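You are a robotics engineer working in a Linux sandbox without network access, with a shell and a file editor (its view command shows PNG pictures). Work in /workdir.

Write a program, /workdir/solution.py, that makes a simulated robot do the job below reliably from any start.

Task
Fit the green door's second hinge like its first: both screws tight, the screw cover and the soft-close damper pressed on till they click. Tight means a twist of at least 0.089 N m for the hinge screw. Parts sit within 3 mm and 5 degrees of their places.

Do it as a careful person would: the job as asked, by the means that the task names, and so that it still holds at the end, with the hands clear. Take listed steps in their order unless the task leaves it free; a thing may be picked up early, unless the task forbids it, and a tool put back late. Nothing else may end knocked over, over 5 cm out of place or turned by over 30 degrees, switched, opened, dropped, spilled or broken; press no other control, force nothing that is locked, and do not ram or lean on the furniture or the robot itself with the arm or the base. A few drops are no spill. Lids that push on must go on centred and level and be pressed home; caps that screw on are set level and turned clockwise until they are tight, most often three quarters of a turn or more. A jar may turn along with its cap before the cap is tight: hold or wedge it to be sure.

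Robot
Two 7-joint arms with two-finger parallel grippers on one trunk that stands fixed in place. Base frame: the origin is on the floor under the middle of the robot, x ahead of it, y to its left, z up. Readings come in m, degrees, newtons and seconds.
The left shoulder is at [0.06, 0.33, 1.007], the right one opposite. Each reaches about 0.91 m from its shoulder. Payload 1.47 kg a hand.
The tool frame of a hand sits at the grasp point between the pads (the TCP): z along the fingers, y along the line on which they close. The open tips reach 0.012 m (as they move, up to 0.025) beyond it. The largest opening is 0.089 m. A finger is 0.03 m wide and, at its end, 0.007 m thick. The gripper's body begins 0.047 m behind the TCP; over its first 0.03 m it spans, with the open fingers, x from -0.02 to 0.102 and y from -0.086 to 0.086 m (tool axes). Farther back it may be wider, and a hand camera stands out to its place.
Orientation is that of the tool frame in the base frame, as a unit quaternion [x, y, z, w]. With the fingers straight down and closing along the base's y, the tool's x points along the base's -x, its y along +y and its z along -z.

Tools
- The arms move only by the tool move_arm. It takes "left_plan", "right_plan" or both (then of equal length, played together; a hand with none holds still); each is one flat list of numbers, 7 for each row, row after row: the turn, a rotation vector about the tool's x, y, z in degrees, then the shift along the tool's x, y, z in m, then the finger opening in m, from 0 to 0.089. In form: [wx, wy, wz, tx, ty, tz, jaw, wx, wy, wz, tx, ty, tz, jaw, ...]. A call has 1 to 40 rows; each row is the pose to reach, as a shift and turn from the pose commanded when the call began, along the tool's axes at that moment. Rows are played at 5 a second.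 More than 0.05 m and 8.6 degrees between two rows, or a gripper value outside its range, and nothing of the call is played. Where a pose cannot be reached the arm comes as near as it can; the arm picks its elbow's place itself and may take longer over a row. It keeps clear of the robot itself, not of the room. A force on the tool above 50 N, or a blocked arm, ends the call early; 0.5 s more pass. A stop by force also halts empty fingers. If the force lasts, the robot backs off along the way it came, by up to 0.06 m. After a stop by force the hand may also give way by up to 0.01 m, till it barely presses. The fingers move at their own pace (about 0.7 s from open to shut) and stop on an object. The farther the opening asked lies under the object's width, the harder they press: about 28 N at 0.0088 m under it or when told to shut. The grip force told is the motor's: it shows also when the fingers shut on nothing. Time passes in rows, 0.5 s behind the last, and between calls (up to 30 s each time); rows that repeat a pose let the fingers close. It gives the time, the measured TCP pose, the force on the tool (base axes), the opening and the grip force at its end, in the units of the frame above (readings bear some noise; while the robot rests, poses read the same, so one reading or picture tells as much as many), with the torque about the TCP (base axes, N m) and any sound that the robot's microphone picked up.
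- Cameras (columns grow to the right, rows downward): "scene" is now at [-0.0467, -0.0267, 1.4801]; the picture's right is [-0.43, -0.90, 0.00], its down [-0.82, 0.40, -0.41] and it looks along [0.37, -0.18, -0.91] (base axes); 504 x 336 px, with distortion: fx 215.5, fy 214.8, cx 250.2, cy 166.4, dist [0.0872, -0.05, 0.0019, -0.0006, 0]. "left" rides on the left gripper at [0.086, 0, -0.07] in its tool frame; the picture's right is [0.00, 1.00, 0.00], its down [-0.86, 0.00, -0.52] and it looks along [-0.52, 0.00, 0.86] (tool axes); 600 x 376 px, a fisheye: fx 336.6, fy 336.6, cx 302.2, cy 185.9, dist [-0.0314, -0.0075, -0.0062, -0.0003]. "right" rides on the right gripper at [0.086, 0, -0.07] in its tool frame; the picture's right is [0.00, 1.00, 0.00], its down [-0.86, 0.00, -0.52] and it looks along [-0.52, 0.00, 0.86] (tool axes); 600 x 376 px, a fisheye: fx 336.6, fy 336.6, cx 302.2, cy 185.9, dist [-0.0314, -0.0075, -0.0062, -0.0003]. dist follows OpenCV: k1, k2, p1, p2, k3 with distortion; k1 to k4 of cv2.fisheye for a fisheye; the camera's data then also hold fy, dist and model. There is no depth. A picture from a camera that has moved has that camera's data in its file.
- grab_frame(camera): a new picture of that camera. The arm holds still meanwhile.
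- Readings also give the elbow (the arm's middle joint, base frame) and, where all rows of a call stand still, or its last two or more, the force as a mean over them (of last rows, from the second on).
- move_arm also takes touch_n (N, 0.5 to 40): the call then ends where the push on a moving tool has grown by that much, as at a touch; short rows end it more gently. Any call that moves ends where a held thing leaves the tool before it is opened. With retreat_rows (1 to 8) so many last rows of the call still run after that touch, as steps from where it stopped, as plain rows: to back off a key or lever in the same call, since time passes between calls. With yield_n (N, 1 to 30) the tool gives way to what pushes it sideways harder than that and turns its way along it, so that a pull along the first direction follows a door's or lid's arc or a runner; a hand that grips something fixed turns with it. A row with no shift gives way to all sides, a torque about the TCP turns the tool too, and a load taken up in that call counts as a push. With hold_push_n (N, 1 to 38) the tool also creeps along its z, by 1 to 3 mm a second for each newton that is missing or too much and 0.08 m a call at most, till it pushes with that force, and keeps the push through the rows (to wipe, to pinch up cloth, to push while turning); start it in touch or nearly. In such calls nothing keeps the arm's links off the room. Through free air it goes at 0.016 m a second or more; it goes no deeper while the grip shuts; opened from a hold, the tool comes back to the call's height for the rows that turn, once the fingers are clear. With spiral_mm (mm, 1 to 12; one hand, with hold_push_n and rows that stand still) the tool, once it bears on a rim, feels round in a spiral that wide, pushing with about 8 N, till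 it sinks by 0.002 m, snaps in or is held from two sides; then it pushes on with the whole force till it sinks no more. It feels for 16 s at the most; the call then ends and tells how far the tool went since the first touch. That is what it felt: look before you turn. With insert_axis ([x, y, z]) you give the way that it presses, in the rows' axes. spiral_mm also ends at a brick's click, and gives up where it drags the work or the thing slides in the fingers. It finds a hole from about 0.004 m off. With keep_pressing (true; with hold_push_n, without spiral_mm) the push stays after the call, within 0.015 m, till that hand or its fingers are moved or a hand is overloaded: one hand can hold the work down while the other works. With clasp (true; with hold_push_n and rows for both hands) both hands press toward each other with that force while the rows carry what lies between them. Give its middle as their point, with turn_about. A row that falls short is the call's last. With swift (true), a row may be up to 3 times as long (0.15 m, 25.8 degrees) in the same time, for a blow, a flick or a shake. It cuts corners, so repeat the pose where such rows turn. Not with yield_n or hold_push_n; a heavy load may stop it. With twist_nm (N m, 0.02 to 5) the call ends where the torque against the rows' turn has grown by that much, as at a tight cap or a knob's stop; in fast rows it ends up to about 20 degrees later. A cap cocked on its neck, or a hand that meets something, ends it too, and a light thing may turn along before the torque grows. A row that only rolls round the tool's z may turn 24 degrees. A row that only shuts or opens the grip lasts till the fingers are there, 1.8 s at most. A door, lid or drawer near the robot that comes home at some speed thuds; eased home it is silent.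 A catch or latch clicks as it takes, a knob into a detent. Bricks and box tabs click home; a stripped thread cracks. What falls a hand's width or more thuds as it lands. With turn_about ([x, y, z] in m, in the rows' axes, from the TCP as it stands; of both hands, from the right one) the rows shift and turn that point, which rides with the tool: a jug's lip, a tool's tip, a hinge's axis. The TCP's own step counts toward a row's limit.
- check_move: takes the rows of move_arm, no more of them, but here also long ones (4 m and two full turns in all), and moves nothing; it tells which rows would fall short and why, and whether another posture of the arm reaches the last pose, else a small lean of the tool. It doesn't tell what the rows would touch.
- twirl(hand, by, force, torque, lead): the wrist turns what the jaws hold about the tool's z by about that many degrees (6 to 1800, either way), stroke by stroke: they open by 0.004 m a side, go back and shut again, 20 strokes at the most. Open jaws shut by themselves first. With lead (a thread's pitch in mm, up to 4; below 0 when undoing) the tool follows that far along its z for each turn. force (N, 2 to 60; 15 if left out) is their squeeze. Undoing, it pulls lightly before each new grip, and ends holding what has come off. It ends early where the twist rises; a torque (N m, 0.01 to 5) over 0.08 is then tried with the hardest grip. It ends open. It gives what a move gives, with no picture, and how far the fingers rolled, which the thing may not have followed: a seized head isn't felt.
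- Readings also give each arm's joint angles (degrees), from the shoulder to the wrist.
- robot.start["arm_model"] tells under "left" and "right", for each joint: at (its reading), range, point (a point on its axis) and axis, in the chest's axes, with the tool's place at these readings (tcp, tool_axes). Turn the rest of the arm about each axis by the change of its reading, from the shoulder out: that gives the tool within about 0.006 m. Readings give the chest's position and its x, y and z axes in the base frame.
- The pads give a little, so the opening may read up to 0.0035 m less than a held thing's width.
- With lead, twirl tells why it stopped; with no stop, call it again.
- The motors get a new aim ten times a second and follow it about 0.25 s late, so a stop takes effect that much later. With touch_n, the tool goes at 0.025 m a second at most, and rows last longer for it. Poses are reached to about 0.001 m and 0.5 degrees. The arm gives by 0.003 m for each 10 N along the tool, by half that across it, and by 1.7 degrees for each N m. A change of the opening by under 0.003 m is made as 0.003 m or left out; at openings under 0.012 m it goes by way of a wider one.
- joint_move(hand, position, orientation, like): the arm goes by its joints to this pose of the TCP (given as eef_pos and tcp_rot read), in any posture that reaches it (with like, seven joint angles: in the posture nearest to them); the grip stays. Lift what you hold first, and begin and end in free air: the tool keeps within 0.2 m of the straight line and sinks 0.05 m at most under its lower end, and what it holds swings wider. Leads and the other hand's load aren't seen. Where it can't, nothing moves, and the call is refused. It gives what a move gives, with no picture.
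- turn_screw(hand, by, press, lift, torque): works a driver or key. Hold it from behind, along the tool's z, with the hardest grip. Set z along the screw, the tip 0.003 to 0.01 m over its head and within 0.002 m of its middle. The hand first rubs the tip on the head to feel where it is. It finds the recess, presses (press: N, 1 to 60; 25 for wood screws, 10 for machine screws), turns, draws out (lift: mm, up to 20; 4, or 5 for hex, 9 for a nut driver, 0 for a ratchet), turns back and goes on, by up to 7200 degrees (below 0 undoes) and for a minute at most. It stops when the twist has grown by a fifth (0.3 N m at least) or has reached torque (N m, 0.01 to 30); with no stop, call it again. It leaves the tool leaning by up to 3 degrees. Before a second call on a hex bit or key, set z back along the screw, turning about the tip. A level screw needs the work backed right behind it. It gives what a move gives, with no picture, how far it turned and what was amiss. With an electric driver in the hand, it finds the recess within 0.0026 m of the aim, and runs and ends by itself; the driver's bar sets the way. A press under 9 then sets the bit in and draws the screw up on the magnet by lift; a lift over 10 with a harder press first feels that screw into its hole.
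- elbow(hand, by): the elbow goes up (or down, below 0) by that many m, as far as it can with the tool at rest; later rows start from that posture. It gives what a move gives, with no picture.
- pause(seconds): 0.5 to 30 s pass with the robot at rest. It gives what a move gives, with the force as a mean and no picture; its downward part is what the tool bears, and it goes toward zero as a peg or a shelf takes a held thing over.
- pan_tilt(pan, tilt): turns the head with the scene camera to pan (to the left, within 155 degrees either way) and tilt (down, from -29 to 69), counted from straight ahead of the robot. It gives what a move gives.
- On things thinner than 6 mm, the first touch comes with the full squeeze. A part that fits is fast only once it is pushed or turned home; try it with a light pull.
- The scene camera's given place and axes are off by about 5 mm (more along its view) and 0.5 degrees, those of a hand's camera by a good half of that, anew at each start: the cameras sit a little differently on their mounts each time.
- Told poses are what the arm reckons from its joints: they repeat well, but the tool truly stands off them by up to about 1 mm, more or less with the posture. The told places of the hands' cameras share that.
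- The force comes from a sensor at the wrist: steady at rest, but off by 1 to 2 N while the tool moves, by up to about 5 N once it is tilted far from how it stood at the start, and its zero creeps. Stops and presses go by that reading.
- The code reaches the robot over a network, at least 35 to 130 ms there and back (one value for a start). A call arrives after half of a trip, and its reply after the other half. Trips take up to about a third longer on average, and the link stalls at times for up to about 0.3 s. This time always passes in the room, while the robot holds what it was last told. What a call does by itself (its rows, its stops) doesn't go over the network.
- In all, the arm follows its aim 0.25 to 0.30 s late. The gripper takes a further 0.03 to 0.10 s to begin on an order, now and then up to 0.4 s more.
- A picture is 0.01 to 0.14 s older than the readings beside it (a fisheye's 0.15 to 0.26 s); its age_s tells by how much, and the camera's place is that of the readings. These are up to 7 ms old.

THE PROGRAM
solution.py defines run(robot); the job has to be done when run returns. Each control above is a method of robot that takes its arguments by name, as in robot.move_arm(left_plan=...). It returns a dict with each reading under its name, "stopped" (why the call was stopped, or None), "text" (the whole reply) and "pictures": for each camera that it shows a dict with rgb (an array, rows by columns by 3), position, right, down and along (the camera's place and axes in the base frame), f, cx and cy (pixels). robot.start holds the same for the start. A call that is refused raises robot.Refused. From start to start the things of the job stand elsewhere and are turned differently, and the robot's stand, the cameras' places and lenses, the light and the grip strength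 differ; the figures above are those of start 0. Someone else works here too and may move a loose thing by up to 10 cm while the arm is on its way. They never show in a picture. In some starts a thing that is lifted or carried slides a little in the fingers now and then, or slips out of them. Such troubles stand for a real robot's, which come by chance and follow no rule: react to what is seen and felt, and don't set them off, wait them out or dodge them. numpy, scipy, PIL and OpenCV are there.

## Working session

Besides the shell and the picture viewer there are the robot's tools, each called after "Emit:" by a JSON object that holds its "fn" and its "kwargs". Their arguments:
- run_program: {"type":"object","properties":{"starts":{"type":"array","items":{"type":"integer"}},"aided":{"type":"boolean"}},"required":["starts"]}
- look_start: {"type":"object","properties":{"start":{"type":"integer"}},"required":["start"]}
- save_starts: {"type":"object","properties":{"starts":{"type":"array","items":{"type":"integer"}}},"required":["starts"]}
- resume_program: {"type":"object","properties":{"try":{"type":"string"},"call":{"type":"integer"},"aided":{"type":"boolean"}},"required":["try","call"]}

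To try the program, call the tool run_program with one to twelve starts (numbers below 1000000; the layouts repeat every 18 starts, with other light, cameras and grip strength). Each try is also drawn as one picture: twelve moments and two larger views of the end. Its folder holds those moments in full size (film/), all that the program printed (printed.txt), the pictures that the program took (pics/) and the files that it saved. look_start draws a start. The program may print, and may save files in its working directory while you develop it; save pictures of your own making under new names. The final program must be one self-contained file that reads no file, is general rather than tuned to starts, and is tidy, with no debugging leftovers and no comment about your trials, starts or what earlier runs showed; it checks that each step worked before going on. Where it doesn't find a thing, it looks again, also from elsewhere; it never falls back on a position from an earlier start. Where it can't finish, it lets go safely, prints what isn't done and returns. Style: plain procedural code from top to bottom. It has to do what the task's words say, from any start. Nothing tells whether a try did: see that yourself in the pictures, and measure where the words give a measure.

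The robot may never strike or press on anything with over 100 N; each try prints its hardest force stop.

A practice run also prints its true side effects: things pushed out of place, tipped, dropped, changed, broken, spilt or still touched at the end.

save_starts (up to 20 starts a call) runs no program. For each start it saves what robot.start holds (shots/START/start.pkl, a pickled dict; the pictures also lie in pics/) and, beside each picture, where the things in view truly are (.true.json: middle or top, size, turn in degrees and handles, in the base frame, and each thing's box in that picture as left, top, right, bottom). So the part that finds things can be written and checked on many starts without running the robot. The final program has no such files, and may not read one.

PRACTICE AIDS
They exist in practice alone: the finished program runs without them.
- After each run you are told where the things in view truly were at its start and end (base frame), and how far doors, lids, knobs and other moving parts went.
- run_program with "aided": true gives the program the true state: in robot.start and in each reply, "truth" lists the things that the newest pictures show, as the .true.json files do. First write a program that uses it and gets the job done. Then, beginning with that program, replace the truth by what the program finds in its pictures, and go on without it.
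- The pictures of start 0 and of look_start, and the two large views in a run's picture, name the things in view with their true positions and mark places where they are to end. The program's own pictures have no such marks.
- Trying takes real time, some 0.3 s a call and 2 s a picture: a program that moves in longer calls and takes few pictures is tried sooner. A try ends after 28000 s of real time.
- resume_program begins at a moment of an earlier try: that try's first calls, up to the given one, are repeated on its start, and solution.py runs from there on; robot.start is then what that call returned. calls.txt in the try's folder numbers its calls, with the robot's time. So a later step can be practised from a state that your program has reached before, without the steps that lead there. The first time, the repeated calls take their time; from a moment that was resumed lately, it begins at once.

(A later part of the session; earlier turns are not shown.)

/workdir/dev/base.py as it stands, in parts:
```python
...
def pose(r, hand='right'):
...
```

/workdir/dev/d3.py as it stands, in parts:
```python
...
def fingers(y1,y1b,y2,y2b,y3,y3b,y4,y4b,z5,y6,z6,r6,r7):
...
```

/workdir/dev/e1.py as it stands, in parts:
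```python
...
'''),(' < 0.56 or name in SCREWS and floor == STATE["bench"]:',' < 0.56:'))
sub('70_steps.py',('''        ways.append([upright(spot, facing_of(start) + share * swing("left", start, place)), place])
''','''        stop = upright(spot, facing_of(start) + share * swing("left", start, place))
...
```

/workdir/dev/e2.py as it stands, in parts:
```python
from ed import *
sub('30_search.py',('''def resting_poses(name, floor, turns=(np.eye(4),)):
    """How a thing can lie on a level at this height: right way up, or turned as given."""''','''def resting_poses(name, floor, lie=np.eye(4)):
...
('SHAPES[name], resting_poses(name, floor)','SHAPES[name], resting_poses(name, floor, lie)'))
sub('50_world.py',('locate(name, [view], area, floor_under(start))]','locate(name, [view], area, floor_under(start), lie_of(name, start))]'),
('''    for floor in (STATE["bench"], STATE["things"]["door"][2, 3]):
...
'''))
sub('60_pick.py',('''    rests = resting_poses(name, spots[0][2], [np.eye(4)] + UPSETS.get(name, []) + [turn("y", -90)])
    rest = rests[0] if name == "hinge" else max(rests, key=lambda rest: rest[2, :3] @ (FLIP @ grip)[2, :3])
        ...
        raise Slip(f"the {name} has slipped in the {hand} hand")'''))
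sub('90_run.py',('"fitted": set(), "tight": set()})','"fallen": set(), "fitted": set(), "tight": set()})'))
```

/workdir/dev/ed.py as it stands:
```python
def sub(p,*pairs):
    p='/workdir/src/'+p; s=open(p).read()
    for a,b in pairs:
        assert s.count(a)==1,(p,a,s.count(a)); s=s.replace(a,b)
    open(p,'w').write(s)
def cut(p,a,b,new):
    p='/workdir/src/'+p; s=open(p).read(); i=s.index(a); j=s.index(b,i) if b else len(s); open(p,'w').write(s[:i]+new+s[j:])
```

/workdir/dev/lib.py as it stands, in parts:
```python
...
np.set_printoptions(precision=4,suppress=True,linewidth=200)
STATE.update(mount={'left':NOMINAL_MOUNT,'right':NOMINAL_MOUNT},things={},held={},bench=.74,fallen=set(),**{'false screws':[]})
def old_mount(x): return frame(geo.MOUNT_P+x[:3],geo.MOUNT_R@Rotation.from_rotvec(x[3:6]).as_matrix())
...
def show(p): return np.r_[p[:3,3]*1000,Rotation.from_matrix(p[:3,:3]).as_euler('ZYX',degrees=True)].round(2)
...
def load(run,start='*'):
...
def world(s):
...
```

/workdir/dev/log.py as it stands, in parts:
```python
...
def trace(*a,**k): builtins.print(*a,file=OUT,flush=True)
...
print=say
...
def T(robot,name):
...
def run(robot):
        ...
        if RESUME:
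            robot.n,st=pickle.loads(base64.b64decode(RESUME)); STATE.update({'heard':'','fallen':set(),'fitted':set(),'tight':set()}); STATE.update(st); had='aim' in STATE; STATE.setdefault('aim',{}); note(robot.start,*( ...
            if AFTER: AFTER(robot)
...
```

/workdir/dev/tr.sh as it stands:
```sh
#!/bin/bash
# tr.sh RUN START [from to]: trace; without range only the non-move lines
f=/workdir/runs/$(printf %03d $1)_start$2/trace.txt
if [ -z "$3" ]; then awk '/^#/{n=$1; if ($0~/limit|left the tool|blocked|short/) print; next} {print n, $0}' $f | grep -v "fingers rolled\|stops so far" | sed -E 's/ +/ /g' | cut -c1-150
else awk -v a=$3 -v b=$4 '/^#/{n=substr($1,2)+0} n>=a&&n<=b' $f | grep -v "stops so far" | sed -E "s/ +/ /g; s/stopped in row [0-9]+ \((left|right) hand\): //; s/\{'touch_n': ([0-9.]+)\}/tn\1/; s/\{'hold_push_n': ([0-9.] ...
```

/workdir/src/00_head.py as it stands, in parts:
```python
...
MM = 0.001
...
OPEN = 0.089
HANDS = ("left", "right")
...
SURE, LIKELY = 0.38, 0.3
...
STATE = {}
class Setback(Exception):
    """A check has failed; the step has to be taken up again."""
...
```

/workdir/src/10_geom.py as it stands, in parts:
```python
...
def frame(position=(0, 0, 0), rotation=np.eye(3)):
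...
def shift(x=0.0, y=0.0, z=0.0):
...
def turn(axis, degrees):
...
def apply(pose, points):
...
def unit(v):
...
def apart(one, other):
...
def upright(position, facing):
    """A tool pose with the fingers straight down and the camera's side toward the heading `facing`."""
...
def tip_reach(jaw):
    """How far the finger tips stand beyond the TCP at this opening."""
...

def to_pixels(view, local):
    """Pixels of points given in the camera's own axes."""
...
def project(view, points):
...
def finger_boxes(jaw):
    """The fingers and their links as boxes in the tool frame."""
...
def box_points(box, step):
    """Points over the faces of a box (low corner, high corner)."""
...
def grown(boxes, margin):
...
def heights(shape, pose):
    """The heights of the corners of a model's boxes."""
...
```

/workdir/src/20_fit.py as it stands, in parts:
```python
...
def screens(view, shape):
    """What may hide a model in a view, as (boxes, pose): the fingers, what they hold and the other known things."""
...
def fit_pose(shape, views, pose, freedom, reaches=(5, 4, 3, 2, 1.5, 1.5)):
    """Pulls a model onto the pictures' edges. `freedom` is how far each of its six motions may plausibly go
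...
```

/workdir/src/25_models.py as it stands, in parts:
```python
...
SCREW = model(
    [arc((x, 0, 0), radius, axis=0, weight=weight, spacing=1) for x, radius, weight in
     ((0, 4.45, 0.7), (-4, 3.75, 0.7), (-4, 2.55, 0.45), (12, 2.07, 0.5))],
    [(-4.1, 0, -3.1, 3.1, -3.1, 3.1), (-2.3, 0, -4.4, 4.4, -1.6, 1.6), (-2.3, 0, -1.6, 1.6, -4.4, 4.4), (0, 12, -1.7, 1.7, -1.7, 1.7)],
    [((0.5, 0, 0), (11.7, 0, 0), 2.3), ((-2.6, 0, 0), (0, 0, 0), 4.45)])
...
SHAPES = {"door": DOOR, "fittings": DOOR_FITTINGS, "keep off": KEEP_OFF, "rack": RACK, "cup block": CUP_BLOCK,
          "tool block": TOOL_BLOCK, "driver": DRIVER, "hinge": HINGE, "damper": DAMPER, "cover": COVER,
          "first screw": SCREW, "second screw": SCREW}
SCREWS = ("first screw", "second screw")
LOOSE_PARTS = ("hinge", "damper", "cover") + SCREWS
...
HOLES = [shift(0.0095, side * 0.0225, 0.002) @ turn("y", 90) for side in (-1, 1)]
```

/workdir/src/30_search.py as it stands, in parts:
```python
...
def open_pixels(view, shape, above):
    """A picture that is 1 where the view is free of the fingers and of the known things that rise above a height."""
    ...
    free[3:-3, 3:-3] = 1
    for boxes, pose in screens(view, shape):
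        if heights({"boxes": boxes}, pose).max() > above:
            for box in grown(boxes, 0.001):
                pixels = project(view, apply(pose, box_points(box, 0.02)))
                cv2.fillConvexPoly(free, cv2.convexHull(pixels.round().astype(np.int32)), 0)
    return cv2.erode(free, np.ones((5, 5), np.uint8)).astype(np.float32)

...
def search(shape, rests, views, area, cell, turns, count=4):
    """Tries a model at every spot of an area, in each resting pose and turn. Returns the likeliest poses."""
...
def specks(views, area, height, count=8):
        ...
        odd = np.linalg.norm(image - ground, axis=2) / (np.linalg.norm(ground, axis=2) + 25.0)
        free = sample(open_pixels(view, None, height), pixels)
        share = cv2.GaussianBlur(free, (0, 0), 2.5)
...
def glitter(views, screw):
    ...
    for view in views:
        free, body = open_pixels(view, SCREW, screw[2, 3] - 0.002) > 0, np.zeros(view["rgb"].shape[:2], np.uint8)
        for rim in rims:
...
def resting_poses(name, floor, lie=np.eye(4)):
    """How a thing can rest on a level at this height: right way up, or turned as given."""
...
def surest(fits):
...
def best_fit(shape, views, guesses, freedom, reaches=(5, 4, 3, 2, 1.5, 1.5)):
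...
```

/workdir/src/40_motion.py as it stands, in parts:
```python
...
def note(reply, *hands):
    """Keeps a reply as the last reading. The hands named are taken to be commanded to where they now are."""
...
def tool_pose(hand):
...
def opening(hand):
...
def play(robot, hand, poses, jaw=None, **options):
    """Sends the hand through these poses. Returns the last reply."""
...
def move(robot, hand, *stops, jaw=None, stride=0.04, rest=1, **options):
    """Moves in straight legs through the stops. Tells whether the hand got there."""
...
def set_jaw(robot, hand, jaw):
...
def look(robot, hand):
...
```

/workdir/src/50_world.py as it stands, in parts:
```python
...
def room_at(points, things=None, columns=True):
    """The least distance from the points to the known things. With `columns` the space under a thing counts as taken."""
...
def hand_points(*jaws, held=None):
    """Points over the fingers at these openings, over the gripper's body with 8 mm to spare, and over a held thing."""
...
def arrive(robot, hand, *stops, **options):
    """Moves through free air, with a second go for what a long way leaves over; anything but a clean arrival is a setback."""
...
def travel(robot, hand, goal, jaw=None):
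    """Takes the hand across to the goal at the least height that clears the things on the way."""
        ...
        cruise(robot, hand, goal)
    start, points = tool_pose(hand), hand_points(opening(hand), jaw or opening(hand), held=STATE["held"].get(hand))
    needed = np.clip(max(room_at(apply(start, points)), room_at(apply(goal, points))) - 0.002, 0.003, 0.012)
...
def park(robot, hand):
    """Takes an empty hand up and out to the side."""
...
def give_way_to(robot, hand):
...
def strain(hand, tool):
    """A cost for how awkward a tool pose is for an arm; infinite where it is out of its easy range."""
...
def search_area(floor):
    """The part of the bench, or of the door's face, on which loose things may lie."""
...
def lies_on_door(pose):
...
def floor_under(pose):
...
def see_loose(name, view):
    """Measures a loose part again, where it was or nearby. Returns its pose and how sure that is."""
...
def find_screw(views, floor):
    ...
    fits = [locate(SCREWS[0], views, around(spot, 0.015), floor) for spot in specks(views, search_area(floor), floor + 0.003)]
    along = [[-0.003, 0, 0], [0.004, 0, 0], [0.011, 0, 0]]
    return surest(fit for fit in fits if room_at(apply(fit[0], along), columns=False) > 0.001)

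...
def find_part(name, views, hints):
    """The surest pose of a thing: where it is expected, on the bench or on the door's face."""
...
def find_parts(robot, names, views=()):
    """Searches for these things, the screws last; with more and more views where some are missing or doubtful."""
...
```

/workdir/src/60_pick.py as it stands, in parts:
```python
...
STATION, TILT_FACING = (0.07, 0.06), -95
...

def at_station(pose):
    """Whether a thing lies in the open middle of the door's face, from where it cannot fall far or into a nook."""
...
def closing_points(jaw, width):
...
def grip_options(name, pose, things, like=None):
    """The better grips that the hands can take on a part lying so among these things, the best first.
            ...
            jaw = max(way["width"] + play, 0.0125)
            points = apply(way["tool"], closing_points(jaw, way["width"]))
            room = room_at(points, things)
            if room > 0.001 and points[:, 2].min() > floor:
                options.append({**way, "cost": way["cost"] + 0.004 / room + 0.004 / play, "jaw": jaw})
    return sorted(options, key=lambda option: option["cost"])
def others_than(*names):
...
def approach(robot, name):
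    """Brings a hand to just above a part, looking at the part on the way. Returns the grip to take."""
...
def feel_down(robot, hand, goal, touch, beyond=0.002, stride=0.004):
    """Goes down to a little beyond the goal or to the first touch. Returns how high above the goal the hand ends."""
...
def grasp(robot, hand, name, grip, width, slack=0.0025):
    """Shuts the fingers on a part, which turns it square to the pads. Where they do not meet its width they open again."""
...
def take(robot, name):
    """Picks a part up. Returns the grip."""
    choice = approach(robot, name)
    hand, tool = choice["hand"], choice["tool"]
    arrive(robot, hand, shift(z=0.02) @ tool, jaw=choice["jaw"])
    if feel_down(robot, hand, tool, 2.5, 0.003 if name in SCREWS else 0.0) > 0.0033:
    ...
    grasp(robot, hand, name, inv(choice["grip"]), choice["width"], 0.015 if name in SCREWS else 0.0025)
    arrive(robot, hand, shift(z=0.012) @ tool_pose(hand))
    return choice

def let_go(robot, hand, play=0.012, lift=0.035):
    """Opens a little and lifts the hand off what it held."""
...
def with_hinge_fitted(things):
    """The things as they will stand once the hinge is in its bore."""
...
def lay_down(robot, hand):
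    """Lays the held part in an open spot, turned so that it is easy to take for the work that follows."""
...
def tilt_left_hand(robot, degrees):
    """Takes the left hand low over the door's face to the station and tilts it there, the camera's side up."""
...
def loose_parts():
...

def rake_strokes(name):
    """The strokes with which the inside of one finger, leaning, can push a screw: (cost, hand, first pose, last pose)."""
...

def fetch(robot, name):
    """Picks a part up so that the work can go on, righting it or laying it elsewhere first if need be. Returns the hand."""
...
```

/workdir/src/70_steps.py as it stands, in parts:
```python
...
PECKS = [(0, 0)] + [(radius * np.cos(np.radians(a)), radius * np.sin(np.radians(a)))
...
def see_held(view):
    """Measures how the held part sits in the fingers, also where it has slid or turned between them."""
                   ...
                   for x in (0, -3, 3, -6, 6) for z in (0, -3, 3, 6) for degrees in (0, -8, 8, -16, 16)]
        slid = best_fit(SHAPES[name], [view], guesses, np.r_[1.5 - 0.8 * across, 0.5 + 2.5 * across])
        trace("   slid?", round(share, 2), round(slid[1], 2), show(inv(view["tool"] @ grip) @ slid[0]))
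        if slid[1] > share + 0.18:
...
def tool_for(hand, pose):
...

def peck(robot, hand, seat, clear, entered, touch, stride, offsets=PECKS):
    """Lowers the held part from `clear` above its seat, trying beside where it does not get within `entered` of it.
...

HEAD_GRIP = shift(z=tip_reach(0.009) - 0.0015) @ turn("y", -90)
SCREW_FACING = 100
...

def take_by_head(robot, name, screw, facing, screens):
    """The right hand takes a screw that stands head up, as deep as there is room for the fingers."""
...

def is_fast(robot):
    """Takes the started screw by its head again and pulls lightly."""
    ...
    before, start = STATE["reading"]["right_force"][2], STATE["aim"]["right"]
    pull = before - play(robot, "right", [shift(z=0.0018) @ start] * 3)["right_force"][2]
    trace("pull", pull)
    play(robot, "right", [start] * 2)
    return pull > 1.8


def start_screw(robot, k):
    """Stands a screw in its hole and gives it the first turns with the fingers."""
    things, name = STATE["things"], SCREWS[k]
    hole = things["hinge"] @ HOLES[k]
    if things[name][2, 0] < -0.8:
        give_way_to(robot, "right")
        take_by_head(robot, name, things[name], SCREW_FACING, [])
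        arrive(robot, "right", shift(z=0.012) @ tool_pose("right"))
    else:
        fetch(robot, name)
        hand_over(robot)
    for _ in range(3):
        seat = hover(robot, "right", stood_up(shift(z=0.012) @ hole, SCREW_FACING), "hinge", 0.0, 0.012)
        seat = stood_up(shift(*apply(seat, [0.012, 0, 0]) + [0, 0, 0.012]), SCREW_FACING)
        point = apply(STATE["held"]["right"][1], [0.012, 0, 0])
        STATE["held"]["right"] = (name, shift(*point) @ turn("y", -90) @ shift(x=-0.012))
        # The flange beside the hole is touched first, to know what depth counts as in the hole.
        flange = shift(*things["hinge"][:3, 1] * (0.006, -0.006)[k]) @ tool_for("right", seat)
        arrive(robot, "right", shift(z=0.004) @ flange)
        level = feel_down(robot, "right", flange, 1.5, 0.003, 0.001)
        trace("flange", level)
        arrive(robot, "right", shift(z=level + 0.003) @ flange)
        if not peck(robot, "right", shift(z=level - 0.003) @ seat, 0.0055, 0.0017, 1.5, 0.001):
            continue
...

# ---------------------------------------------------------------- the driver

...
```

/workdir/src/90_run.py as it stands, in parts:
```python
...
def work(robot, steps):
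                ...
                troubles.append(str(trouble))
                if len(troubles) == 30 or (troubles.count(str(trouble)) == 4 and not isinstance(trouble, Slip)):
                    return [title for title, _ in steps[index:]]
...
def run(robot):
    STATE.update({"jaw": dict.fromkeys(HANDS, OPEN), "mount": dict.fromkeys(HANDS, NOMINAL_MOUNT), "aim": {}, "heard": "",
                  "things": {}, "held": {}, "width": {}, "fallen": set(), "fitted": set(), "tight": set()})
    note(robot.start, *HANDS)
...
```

```bash
cd /workdir && cat > dev/a4.py <<'EOF'
import glob,re,sys,numpy as np
for run in map(int,sys.argv[1:]):
  O=[]
  for f in sorted(glob.glob('/workdir/runs/%03d_start*/trace.txt'%run)):
    s=re.search(r'start(\d+)',f)[1]; out=[]; held=None; cur=None
    for l in open(f):
        w=l.split()
        if l.startswith('fixed hinge'): v=np.array(re.search(r'\[(.*)\]',l)[1].split(),float); zf=v[2]-9.5*np.sin(np.radians(v[4]))
        if l.startswith('flange'): cur=[float(w[1])*1000+zf,zf,0,None]; out.append(cur)
        if l.startswith('peck') and cur: cur[2]+=1; v=np.array(re.search(r'\[(.*)\]',l)[1].split(),float); cur[3]=(round(float(w[1]),1),round(float(w[2]),1))
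        if l.startswith('== step'): cur=None
    O.append('%s: '%s+', '.join('%.1f(%.1f) n%d'%(c[0],c[1],c[2]) for c in out))
  print(' | '.join(O))
EOF
python3 dev/a4.py 43 45; dev/tr.sh 45 20 | sed -n '/== step 4/,/== step 5/p' | cut -c1-120 | awk '!/found (hinge|damper|cover)/ && !/peck/' | head -50
```

```text
11:  | 12: 1.3(-0.1) n2, 1.5(2.7) n4 | 26:  | 27: 2.5(0.9) n1, 1.1(2.9) n3 | 29: 0.4(0.2) n1, 0.0(2.1) n2 | 30: 0.3(0.8) n1, 0.2(2.0) n1 | 33: 0.3(0.8) n1, -0.5(2.1) n1 | 4: 1.0(0.8) n1, -0.0(0.0) n1 | 5: 0.6(3.1) n1, -0.6(0.8) n3 | 9: 0.6(-0.1) n1, -0.3(2.0) n1
18:  | 19: -0.4(0.1) n1, 0.3(2.1) n1 | 20: -0.5(0.1) n1, -1.0(2.0) n1 | 21: 0.1(0.9) n1, 0.1(2.0) n1 | 22: 2.3(0.0) n8, 2.8(-0.0) n3 | 23: 3.4(0.8) n8, 1.4(0.1) n1 | 24: -0.7(0.7) n2, -0.6(1.8) n1 | 25: 0.3(0.9) n1, 0.7(2.9) n1 | 28: 0.2(-0.1) n1, -0.1(0.0) n1 | 31: 3.8(-0.0) n13, 3.6(-0.0) n13, 3.5(-0.2) n13, 0.9(-0.1) n1, -0.6(-0.1) n1 | 32: -0.1(0.1) n1, 3.2(2.0) n13, 3.1(0.0) n13, 3.2(-0.2) n8 | 34: 0.2(0.2) n1, 1.7(2.1) n13, 1.7(0.1) n5
#171 == step 4 start the second screw at call 171
#176 second screw seen 0.67 [486.74 121.99 766.33 122.67 12.5 0. ]
#178 second screw seen 0.64 [486.67 122.11 766.09 118.73 12.5 0. ]
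#186 held second screw 0.66 [ 0.33 -0.17 0.68 0.01 0.07 -0. ]
#190 offered 0.56 [ 0.02 -0.59 1.19 0.18 -0.01 -0. ]
#199 t387 r p[485.4 46.7 816. ] f36 tilt0.3 F[-0.3 0.3 -0.1] T[-0.04 -0.04 0.01] jaw0.0 g23 q[ 25 30 18 104 -12 48 14] e
#199 start the second screw: the second screw has slipped in the right hand
#219 found second screw 0.17 0.19 0.32 [ 487.93 47.5 765.89 174.47 -89.97 -174.47]
#253 found second screw 0.16 0.21 0.39 [ 488.97 44.76 765.9 113.08 -89.95 -113.08]
#253 == step 4 start the second screw at call 253
#275 found second screw 0.25 0.18 0.22 0.53 [ 500.82 53.02 766.12 -153.88 12.5 0. ]
#279 second screw seen 0.59 [ 499.75 52.54 766.09 -155.45 12.5 0. ]
#281 second screw seen 0.6 [ 499.2 51.84 766.09 -155.67 12.5 0. ]
#287 t567 l p[484.1 51.5 799.3] f-55 tilt0.4 F[ 0.1 -0.3 -0.2] T[ 0.03 -0.02 0.01] jaw0.0 g23 q[ 18 22 16 119 -10 40 -15
#287 start the second screw: the second screw has slipped in the left hand
#307 found second screw 0.18 0.15 0.54 [492.59 37.02 766.09 136.86 12.5 -0. ]
#307 == step 4 start the second screw at call 307
#311 second screw seen 0.66 [492.39 38.3 766.09 141.93 12.5 0. ]
#313 second screw seen 0.68 [492.05 38.29 766.09 141.57 12.5 0. ]
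#321 held second screw 0.8 [ 0.33 -0.07 0.51 0. 0.09 0. ]
#325 offered 0.54 [-0.05 -0.1 0.53 0.02 -0.03 -0. ]
#334 start the second screw: the second screw has slipped in the right hand
#354 found second screw 0.16 0.17 0.43 [527.75 71.39 766.09 9.03 12.5 0. ]
#388 found second screw 0.15 0.24 0.45 [526.6 70.79 766.09 12.62 12.5 0. ]
#388 == step 4 start the second screw at call 388
#390 second screw seen 0.63 [530.25 72.6 766.09 21.6 12.5 0. ]
#392 second screw seen 0.56 [530.02 72.26 766.14 23.5 12.5 0. ]
#400 held second screw 0.78 [-0.16 -0.21 0.24 0.01 0.03 -0. ]
#404 offered 0.56 [ 0.01 -0.34 1.3 0.04 -0.05 0. ]
#415 held second screw 0.63 [ 0.36 0.03 -0.57 0.02 -0.04 -0. ]
#415 fixed hinge 0.62 [-0.48 -1.39 1.23 -0.87 -4.91 0.07]
#417 flange -0.003017542949108165
#424 pull 5.6000000000000005
#427 == step 5 tighten the first screw at call 427
```

```bash
cd /workdir/dev && cp -r ../src src_045 && cat > _e.py <<'EOF'
from ed import *
cut('60_pick.py','def rake_strokes(name):','def fetch(robot, name):','''# How a finger can push a part: the opening, how far the fingers point the way, their lean across it, and where on their
# width they meet the part. Wide open, the inside of the lower finger reaches under and behind things.
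RAKES = ([(0.0, slant, 0, aside) for slant in (0, 20, -20) for aside in (0.0, 0.008, -0.008)]
         + [(0.0, 0, lean, -0.009 * np.sign(lean)) for lean in (12, -12, 24, -24)]
         + [(OPEN, 28, 0, aside) for aside in (0.0, 0.007, -0.007, 0.013, -0.013)])


def rake_stroke(name):
    """The free stroke that pushes a part to the most open spot: hand, opening, first and last pose."""
    part, floor, things = STATE["things"][name], floor_under(STATE["things"][name]), others_than(name)
    corners = apply(part, np.vstack([box_points(box, 1.0) for box in SHAPES[name]["boxes"]]))
    middle = np.r_[corners.mean(0)[:2], floor + (0.0105 if stands_on_its_head(name) else 0.0015)]
    crowd = with_hinge_fitted(others_than(name, "door") if lies_on_door(part) else things)

    def openness(stroke):
        end = middle + stroke[1] * turn("z", stroke[0])[:3, 0]
        brink = (lies_on_door(part) and not lies_on_door(shift(*2 * end - middle))) or end[0] < search_area(STATE["bench"])[0] + 0.04
        return min(room_at([end], crowd), 0.03) + 0.4 * min(room_at([end + [0, 0, 0.13]], crowd), 0.09) - 0.04 * brink

    for bearing, far in sorted(itertools.product(range(0, 360, 15), (0.012, 0.025, 0.045)), key=openness, reverse=True):
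        way = turn("z", bearing)[:3, 0]
        behind = ((middle - corners) @ way).max()
        for (jaw, slant, lean, aside), side in itertools.product(RAKES, (1, -1)):
            tool, points = upright((0, 0, 0), bearing + 90 * side) @ turn("y", lean) @ turn("x", -side * slant), closing_points(jaw, jaw)
            edge = apply(tool, [aside, side * (-jaw / 2 if jaw else 0.007), tip_reach(jaw)])
            tool = shift(*(middle - edge - behind * way)[:2], middle[2] - apply(tool, points)[:, 2].min()) @ tool
            hand = min(HANDS, key=lambda hand: strain(hand, tool))
            if strain(hand, tool) < 6 and all(room_at(apply(tool, points) + gone * way, things, gone < 0) > 0.001
                                              for gone in np.arange(-0.005, far + 0.004, 0.005)):
                return hand, jaw, shift(*-0.005 * way) @ tool, shift(*far * way) @ tool
    raise Setback(f"there is no room to get at the {name}")


def rake(robot, name):
    """Pushes a screw over where it stands on its head, or a part out of a place where it cannot be taken."""
    hand, jaw, first, last = rake_stroke(name)
    give_way_to(robot, hand)
    travel(robot, hand, shift(z=0.03) @ first, jaw)
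    rise = shift(z=max(feel_down(robot, hand, first, 2.5, 0.0), 0.0))
    move(robot, hand, rise @ last, stride=0.003, touch_n=4)
    arrive(robot, hand, shift(z=0.002) @ rise @ first, shift(z=0.04) @ first, stride=0.01)
    STATE["missed"].discard(name)
    find_parts(robot, [name])


def make_room(robot, name):
    """Where no grip on a part is free, moves the loose part away that is in the way, or else rakes the part out.
    A screw that the fingers have missed is raked, too."""
    things = STATE["things"]
    for _ in range(5):
        if not grip_options(name, things[name], others_than(name)):
            for other in [other for other in loose_parts() if other != name]:
                if grip_options(name, things[name], others_than(name, other)) and grip_options(other, things[other], others_than(other)):
                    return lay_down(robot, take(robot, other)["hand"])
        elif name not in SCREWS or name not in STATE["missed"] or at_station(things[name]):
            return
        rake(robot, name)


''')
sub('60_pick.py',('''def at_station(pose):''','''def stands_on_its_head(name):
    return name in SCREWS and STATE["things"][name][2, 0] > 0.8


def at_station(pose):'''),
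('''    choice = approach(robot, name)
    hand, tool = choice["hand"], choice["tool"]
''','''    STATE["missed"].add(name)
    choice = approach(robot, name)
    hand, tool = choice["hand"], choice["tool"]
'''),
('''    arrive(robot, hand, shift(z=0.012) @ tool_pose(hand))
    return choice''','''    STATE["missed"].discard(name)
    arrive(robot, hand, shift(z=0.012) @ tool_pose(hand))
    return choice'''))
sub('90_run.py',('''"fallen": set(), ''','''"missed": set(), "fallen": set(), '''),('troubles.count(str(trouble)) == 4','troubles.count(str(trouble)) == 5'))
sub('50_world.py',('''hand_points(opening(hand), jaw or opening(hand), held''','''hand_points(opening(hand), opening(hand) if jaw is None else jaw, held'''),
('''    along = [[-0.003, 0, 0], [0.004, 0, 0], [0.011, 0, 0]]
    return surest(fit for fit in fits if room_at(apply(fit[0], along), columns=False) > 0.001)''',
'''    along = [[-0.003, 0, 0], [0.004, 0, 0.002], [0.011, 0, 0.003]]
    return surest(fit for fit in fits if room_at(apply(fit[0], along), columns=False) > 0.001)'''))
sub('30_search.py',('''    for boxes, pose in screens(view, shape):
        if heights({"boxes": boxes}, pose).max() > above:
            for box in grown(boxes, 0.001):
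                pixels = project(view, apply(pose, box_points(box, 0.02)))
                cv2.fillConvexPoly(free, cv2.convexHull(pixels.round().astype(np.int32)), 0)
''','''    for boxes, pose in screens(view, shape):
        for box in grown(boxes, 0.001):
            points = apply(pose, box_points(box, 0.02))
            if points[:, 2].max() > above:
                cv2.fillConvexPoly(free, cv2.convexHull(project(view, points).round().astype(np.int32)), 0)
'''),('open_pixels(view, None, height)','open_pixels(view, None, height - 0.001)'),
('open_pixels(view, SCREW, screw[2, 3] - 0.002)','open_pixels(view, SCREW, screw[2, 3] - 0.0005)'))
sub('10_geom.py',('''def to_pixels(view, local):''','''def sight(hand, pose):
    """The direction in which a hand's camera now sees something."""
    return unit(pose[:3, 3] - (tool_pose(hand) @ STATE["mount"][hand])[:3, 3])


def to_pixels(view, local):'''))
sub('70_steps.py',('''        slid = best_fit(SHAPES[name], [view], guesses, np.r_[1.5 - 0.8 * across, 0.5 + 2.5 * across])
''','''        fits = [fit_pose(SHAPES[name], [view], guess, np.r_[1.5 - 0.8 * across, 0.5 + 2.5 * across]) for guess in guesses]
        # Parts slide downward, which one picture cannot tell from a shift along its line of sight.
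        slid = max(fits, key=lambda fit: fit[1] - 35 * np.linalg.norm((fit[0] - view["tool"] @ grip)[:2, 3]))
'''),
('tip_reach(0.009) - 0.0015) @','tip_reach(0.009) - 0.003) @'))
cut('70_steps.py','def take_by_head(','def is_fast(','''def take_by_head(robot, name, screw, facing, doubt, screens):
    """The right hand takes a screw that stands head up, as deep as there is room for the fingers.
    `doubt` is the direction in which the screw's place is least sure."""
    screw = stood_up(screw, facing)
    travel(robot, "right", shift(z=0.022) @ screw @ inv(HEAD_GRIP), 0.0125)
    view = {**look(robot, "right"), "screens": screens}
    guesses = [shift(*far * doubt) @ screw @ shift(y=y * MM) for far in np.arange(-3, 4) * 0.0015 for y in (0, -1.3, 1.3)]
    seen, share = best_fit(SCREW, [view], guesses, (0.5, 1.5, 1.5, 0.01, 1, 1), (3, 2, 1.5, 1))
    line_of_sight = sight("right", seen)
    seen = shift(*np.linalg.lstsq(np.c_[line_of_sight, doubt], (screw - seen)[:3, 3], rcond=None)[0][0] * line_of_sight) @ seen
    trace("offered", round(share, 2), show(inv(screw) @ seen))
    if share < LIKELY:
        raise Setback(f"the head of the {name} is not to be seen")
    goal, short = stood_up(seen, facing) @ inv(HEAD_GRIP), 0.0
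    arrive(robot, "right", shift(z=0.0085) @ goal, rest=2)
    move(robot, "right", goal, stride=0.001, touch_n=1.5)
    if STATE["reading"]["stopped"]:
        short = tool_pose("right")[2, 3] + 0.0008 - goal[2, 3]
        arrive(robot, "right", shift(z=short + 0.003) @ goal, shift(z=short) @ goal, stride=0.002, rest=2)
    grasp(robot, "right", name, shift(z=short) @ HEAD_GRIP, 0.009)


def hand_over(robot):
    """Low over the door's bare face, the left hand tilts its screw head up, and the right hand takes it over."""
    tilt_left_hand(robot, 77.5)
    see_held(look(robot, "left"))
    name, grip = STATE["held"]["left"]
    screw = tool_pose("left") @ grip
    level = Rotation.align_vectors([[0, 0, -1.0]], [screw[:3, 0]])[0].as_matrix()
    arrive(robot, "left", tool_for("left", frame(screw[:3, 3], level @ screw[:3, :3])))
    screw = tool_pose("left") @ grip
    take_by_head(robot, name, screw, TILT_FACING, sight("left", screw), [(finger_boxes(opening("left")), tool_pose("left"))])
    del STATE["held"]["left"]
    set_jaw(robot, "left", 0.02)
    arrive(robot, "right", shift(z=0.02) @ tool_pose("right"))
    park(robot, "left")
    travel(robot, "right", upright(apply(STATE["things"]["door"], [*STATION, 0.054]), SCREW_FACING))


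def hold_by_point(point):
    """Notes the screw as hanging straight from the right hand, with its point here in the tool frame."""
    STATE["held"]["right"] = (STATE["held"]["right"][0], shift(*point) @ turn("y", -90) @ shift(x=-0.012))


def find_hole(robot, k):
    """Looks at the held screw and its hole, then sets the point on the flange beside the hole: that tells how far along
    the line of sight the point is. Returns the screw's pose with its point in the mouth of the hole."""
    hinge = STATE["things"]["hinge"]
    seen = hover(robot, "right", stood_up(shift(z=0.012) @ hinge @ HOLES[k], SCREW_FACING), "hinge", 0.0, 0.012)
    mouth = stood_up(shift(*apply(seen, [0.012, 0, 0])[:2], hinge[2, 3] + 0.014), SCREW_FACING)
    point = apply(STATE["held"]["right"][1], [0.012, 0, 0])
    hold_by_point(point)
    flange = shift(*hinge[:3, 1] * (0.006, -0.006)[k]) @ tool_for("right", mouth)
    arrive(robot, "right", shift(z=0.007) @ flange)
    longer = feel_down(robot, "right", flange, 1.5, 0.003, 0.001)
    trace("flange", longer)
    arrive(robot, "right", shift(z=longer + 0.004) @ flange)
    line_of_sight = point - STATE["mount"]["right"][:3, 3]
    hold_by_point(point + longer * line_of_sight / line_of_sight[2])
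    return mouth


''')
cut('70_steps.py','def start_screw(','# ---------------------------------------------------------------- the driver','''def start_screw(robot, k):
    """Stands a screw in its hole and gives it the first turns with the fingers."""
    name = SCREWS[k]
    screw = STATE["things"][name]
    if screw[2, 0] < -0.8:
        give_way_to(robot, "right")
        take_by_head(robot, name, screw, SCREW_FACING, turn("z", SCREW_FACING)[:3, 0], [])
        arrive(robot, "right", shift(z=0.012) @ tool_pose("right"))
    else:
        fetch(robot, name)
        hand_over(robot)
    for offsets in (PECKS[:4], PECKS[:1] + PECKS[4:], PECKS):
        if peck(robot, "right", shift(z=-0.003) @ find_hole(robot, k), 0.0065, 0.0017, 1.5, 0.001, offsets):
            play(robot, "right", [STATE["aim"]["right"]] * 10, hold_push_n=3)
            note(robot.twirl(hand="right", by=540, lead=1.8, force=15), "right")
            hold_by_point([0, 0, apply(STATE["held"]["right"][1], [0.012, 0, 0])[2]])
            if is_fast(robot):
                STATE["fitted"].add(name)
                return let_go(robot, "right")
    raise Setback(f"the {name} does not take")


''')
sub('70_steps.py',('shift(z=0.0018) @ start','shift(z=0.0022) @ start'),('return pull > 1.8','return pull > 1.3'),('stride, offsets=PECKS):','stride, offsets):'))
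EOF
python3 _e.py; sed -i "s/'fallen':set(),/'fallen':set(),'missed':set(),/" log.py; sed -i "s/fallen=set(),/fallen=set(),missed=set(),/" lib.py
cat > _t.py <<'EOF'
from lib import *
import time
V=load(45,18); STATE.update(V[-1]['state']); T=STATE['things']
p0=T['second screw']
for d in ((0,0),(.03,0),(.06,.01),(.03,-.025),(.0,.03),(.06,-.02),(.09,0)):
    T['second screw']=shift(*d)@p0
    t=time.time()
    try: h,j,a,b=rake_stroke('second screw'); print(d,round(time.time()-t,1),h,j,show(a),(b-a)[:2,3]*1000)
    except Setback as e: print(d,e,time.time()-t)
V=load(45,22)
for c in (301,354,376,407,441,465):
    i=[k for k,v in enumerate(V) if v['call']==c][0]; STATE.update(V[i]['state']); STATE['things'].pop('second screw',None)
    print(c,find_part('second screw',V[i-3:i+1],[]) and '')
STATE['things']['second screw']=find_part('second screw',V[i-3:i+1],[])[0]
for c in (470,492,494):
    v=[v for v in V if v['call']==c][0]; p,s=see_loose('second screw',v); print(c,round(s,2),show(p))
o=grip_options('second screw',p,others_than('second screw')); print(o and (o[0]['cost'],show(o[0]['tool'])))
h,j,a,b=rake_stroke('second screw'); print(h,j,show(a),(b-a)[:2,3]*1000)
EOF
python3 _t.py
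```

```text
(0, 0) 0.1 right 0.0 [ 445.86 -154.33  767.27   90.      0.    160.  ] [-50.   0.]
(0.03, 0) 4.0 left 0.0 [ 438.33 -147.95  767.27 -105.      0.   -160.  ] [16.4207 -4.3999]
(0.06, 0.01) there is no room to get at the second screw 8.39562201499939
(0.03, -0.025) there is no room to get at the second screw 8.750272035598755
(0.0, 0.03) there is no room to get at the second screw 8.515767812728882
(0.06, -0.02) there is no room to get at the second screw 7.90458083152771
(0.09, 0) there is no room to get at the second screw 7.448963642120361
found second screw 0.45 0.64 [ 436.08  -31.55  766.51 -170.27   12.5     0.  ]
301 
found second screw 0.39 0.57 [ 437.16  -31.3   766.51 -170.32   12.5     0.  ]
354 
found second screw 0.23 0.56 [ 437.79  -31.19  766.51 -174.7    12.5     0.  ]
376 
found second screw 0.38 0.58 [ 435.5   -28.51  766.51 -159.63   12.5     0.  ]
407 
found second screw 0.39 0.58 [ 434.11  -28.86  766.51 -155.74   12.5     0.  ]
441 
found second screw 0.18 0.57 [ 435.4   -28.63  766.51 -159.07   12.5     0.  ]
465 
found second screw 0.18 0.57 [ 435.4   -28.63  766.51 -159.07   12.5     0.  ]
470 0.57 [ 435.53  -28.46  766.54 -161.98   12.5     0.  ]
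492 0.57 [ 435.37  -28.26  766.53 -159.93   12.5     0.  ]
494 0.49 [ 435.07  -28.28  766.51 -159.93   12.5     0.  ]
(np.float64(17.486613304956293), array([437.39, -27.43, 791.19,  20.07,  20.  , 180.  ]))
left 0.0 [411.51 -26.78 793.15 -90.   -24.   180.  ] [50.  0.]
```

```bash
cd /workdir/dev && cat > _e.py <<'EOF'
from ed import *
cut('60_pick.py','RAKES = (','def rake_stroke(name):','''RAKES = [(jaw, slant, lean, aside * MM)
         for jaw, slant, lean in [(0.0, 0, 0), (0.0, 20, 0), (0.0, -20, 0), (OPEN, 28, 0)] + [(0.0, 0, lean) for lean in (9, -9, 17, -17, 25, -25)]
         for aside in (0, 7, -7, 12, -12) if (15 + aside * np.sign(lean)) * np.sin(np.radians(abs(lean))) < 4.5]


''')
sub('60_pick.py',('''            if strain(hand, tool) < 6 and all(room_at(apply(tool, points) + gone * way, things, gone < 0) > 0.001
                                              for gone in np.arange(-0.005, far + 0.004, 0.005)):
''','''            if strain(hand, tool) < 6 and all(room_at(apply(tool, some) + gone * way, things, gone < 0) > 0.001
                                              for some in (points[::9], points) for gone in np.arange(-0.005, far + 0.004, 0.005)):
'''),
('''            points = apply(way["tool"], closing_points(jaw, way["width"]))
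            room = room_at(points, things)
            if room > 0.001 and points[:, 2].min() > floor:
''','''            points = apply(way["tool"], closing_points(jaw, way["width"]))
            room = room_at(points, things) if room_at(points[::9], things) > 0.001 else 0.0
            if room > 0.001 and points[:, 2].min() > floor:
'''))
EOF
python3 _e.py; cat > a7.py <<'EOF'
from lib import *
import time
from multiprocessing import Pool
name=sys.argv[1]; L=[int(x) for x in sys.argv[2].split(',')]; x0,x1,y0,y1,st=map(float,sys.argv[3].split(',')); hinge=len(sys.argv)>4
def job(a):
    s,x,y=a; world(s); T=STATE['things']; STATE['fitted']=set()
    for k in LOOSE_PARTS: T.pop(k,None)
    if hinge: T['hinge']=T['door']
    rng=np.random.default_rng(abs(int(x*1e4+y*1e7))); D=T['door']; p=apply(D,[x,y,0]); on=-.02<x<.178 and -.066<y<.226
    pose=shift(*p[:2])@turn('z',rng.uniform(0,360))@resting_poses(name,D[2,3] if on else STATE['bench'])[0]
    pts=apply(pose,np.vstack([box_points(b,.005) for b in SHAPES[name]['boxes']]))
    r=room_at(pts,{k:v for k,v in T.items() if k!='door' or not on},False)
    if r<0 or (not on and -.025<x<.19 and -.07<y<.23): return ' '
    o=grip_options(name,pose,T)
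    if o: return '.' if o[0]['cost']<16 else ':' if o[0]['cost']<20 else ';'
    T[name]=pose
    try: h,j,a,b=rake_stroke(name); return 'R' if apart(a,b)>.04 else 'r'
    except Setback: return 'X' if r>.012 else 'x'
xs=np.arange(x1,x0,-st)*MM; ys=np.arange(y1,y0,-st)*MM
with Pool(2) as P:
  for s in L:
    R=P.map(job,[(s,x,y) for x in xs for y in ys],2); R=np.array(R).reshape(len(xs),-1)
    T=world(s); print(s,{c:int((R==c).sum()) for c in '.:;rRxX'},show(inv(T['door'])@T['tool block'])[:4])
    for x,row in zip(xs,R): print('%4.0f'%(x*1000),' '.join(row),flush=True)
EOF
time OMP_NUM_THREADS=1 timeout 550 python3 a7.py 'first screw' 0 -60,100,-270,-72,13
```

```text
0 {'.': 41, ':': 8, ';': 9, 'r': 9, 'R': 31, 'x': 19, 'X': 0} [  55.02 -180.47   48.98   -1.11]
 100       x x x   x x x x x x R ; .
  87     x x                   R ; .
  74   r r r                   R R R
  61   . r r                     R R
  48   R : R                   R R .
  35   . R R                   R R ;
  22   R ; R                   R R .
   9   ; R R R x x x x x x x r R : :
  -4   : . . ; r R R R R R R R ; . .
 -17   : . : : r   x       r . . . .
 -30   . . . . R             . . . .
 -43 . . . . : ;           ; . . . .
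 -56 . . . . . .             . . . .
real	1m15.738s
user	2m30.074s
sys	0m0.100s
```

```bash
cd /workdir/dev && export OMP_NUM_THREADS=1; time timeout 250 python3 a7.py 'first screw' 0 -90,40,-50,50,7 h; for n in cover damper hinge; do timeout 100 python3 a7.py $n 0 -120,80,-260,-72,20; done
```

```text
0 {'.': 124, ':': 37, ';': 5, 'r': 30, 'R': 3, 'x': 2, 'X': 1} [  55.02 -180.47   48.98   -1.11]
  40 . . . . . . . . . . . . . . .
  33 . . . . . . . : : . . . . . .
  26 . . . : : : : ; . : : . . . .
  19 . .                       : .
  12 . :                       . .
   5 . . :                     . .
  -2 . . .                     . .
  -9 . . . . ;             : : . .
 -16 . . . .   R         : . . . .
 -23                              
 -30     r   r     x              
 -37   : . r r   r x   r r r r r :
 -44 . . . : ; r r r r r r r : . .
 -51 . . . : . r r X r r ; : : . .
 -58 . . . : : R r r r R . : . . .
 -65 . . . . : : r r r r : : . . .
 -72 . . . . . : : r r : : : . . .
 -79 . . . . : . . ; : : . . . . .
 -86 . . . . . . . . : . . . . . .
0 {'.': 21, ':': 0, ';': 0, 'r': 1, 'R': 3, 'x': 0, 'X': 0} [  55.02 -180.47   48.98   -1.11]
  80     r             .
  60                    
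  40                   R
  20                   .
   0     R             .
 -20       .         . .
 -40 . . .             .
 -60 . .   R         . .
 -80 .   .           . .
-100     .           . .
0 {'.': 30, ':': 0, ';': 0, 'r': 3, 'R': 3, 'x': 1, 'X': 0} [  55.02 -180.47   48.98   -1.11]
  80                   .
  60   r               R
  40   R               .
  20   R .              
   0   . .     x r   r .
 -20   . .           . .
 -40   . .           . .
 -60 . . .             .
 -80 . . . .         . .
-100       . .   . . . .
0 {'.': 11, ':': 0, ';': 0, 'r': 4, 'R': 0, 'x': 0, 'X': 0} [  55.02 -180.47   48.98   -1.11]
  80                    
  60                    
  40                    
  20                    
   0       r            
 -20                   .
 -40     .             r
 -60 .   r           . .
 -80   r .             .
-100       .   .     . .
real	1m19.672s
user	2m37.585s
sys	0m0.098s
```

```bash
cd /workdir && python3 dev/mk.py
```

```text
(no output)
```

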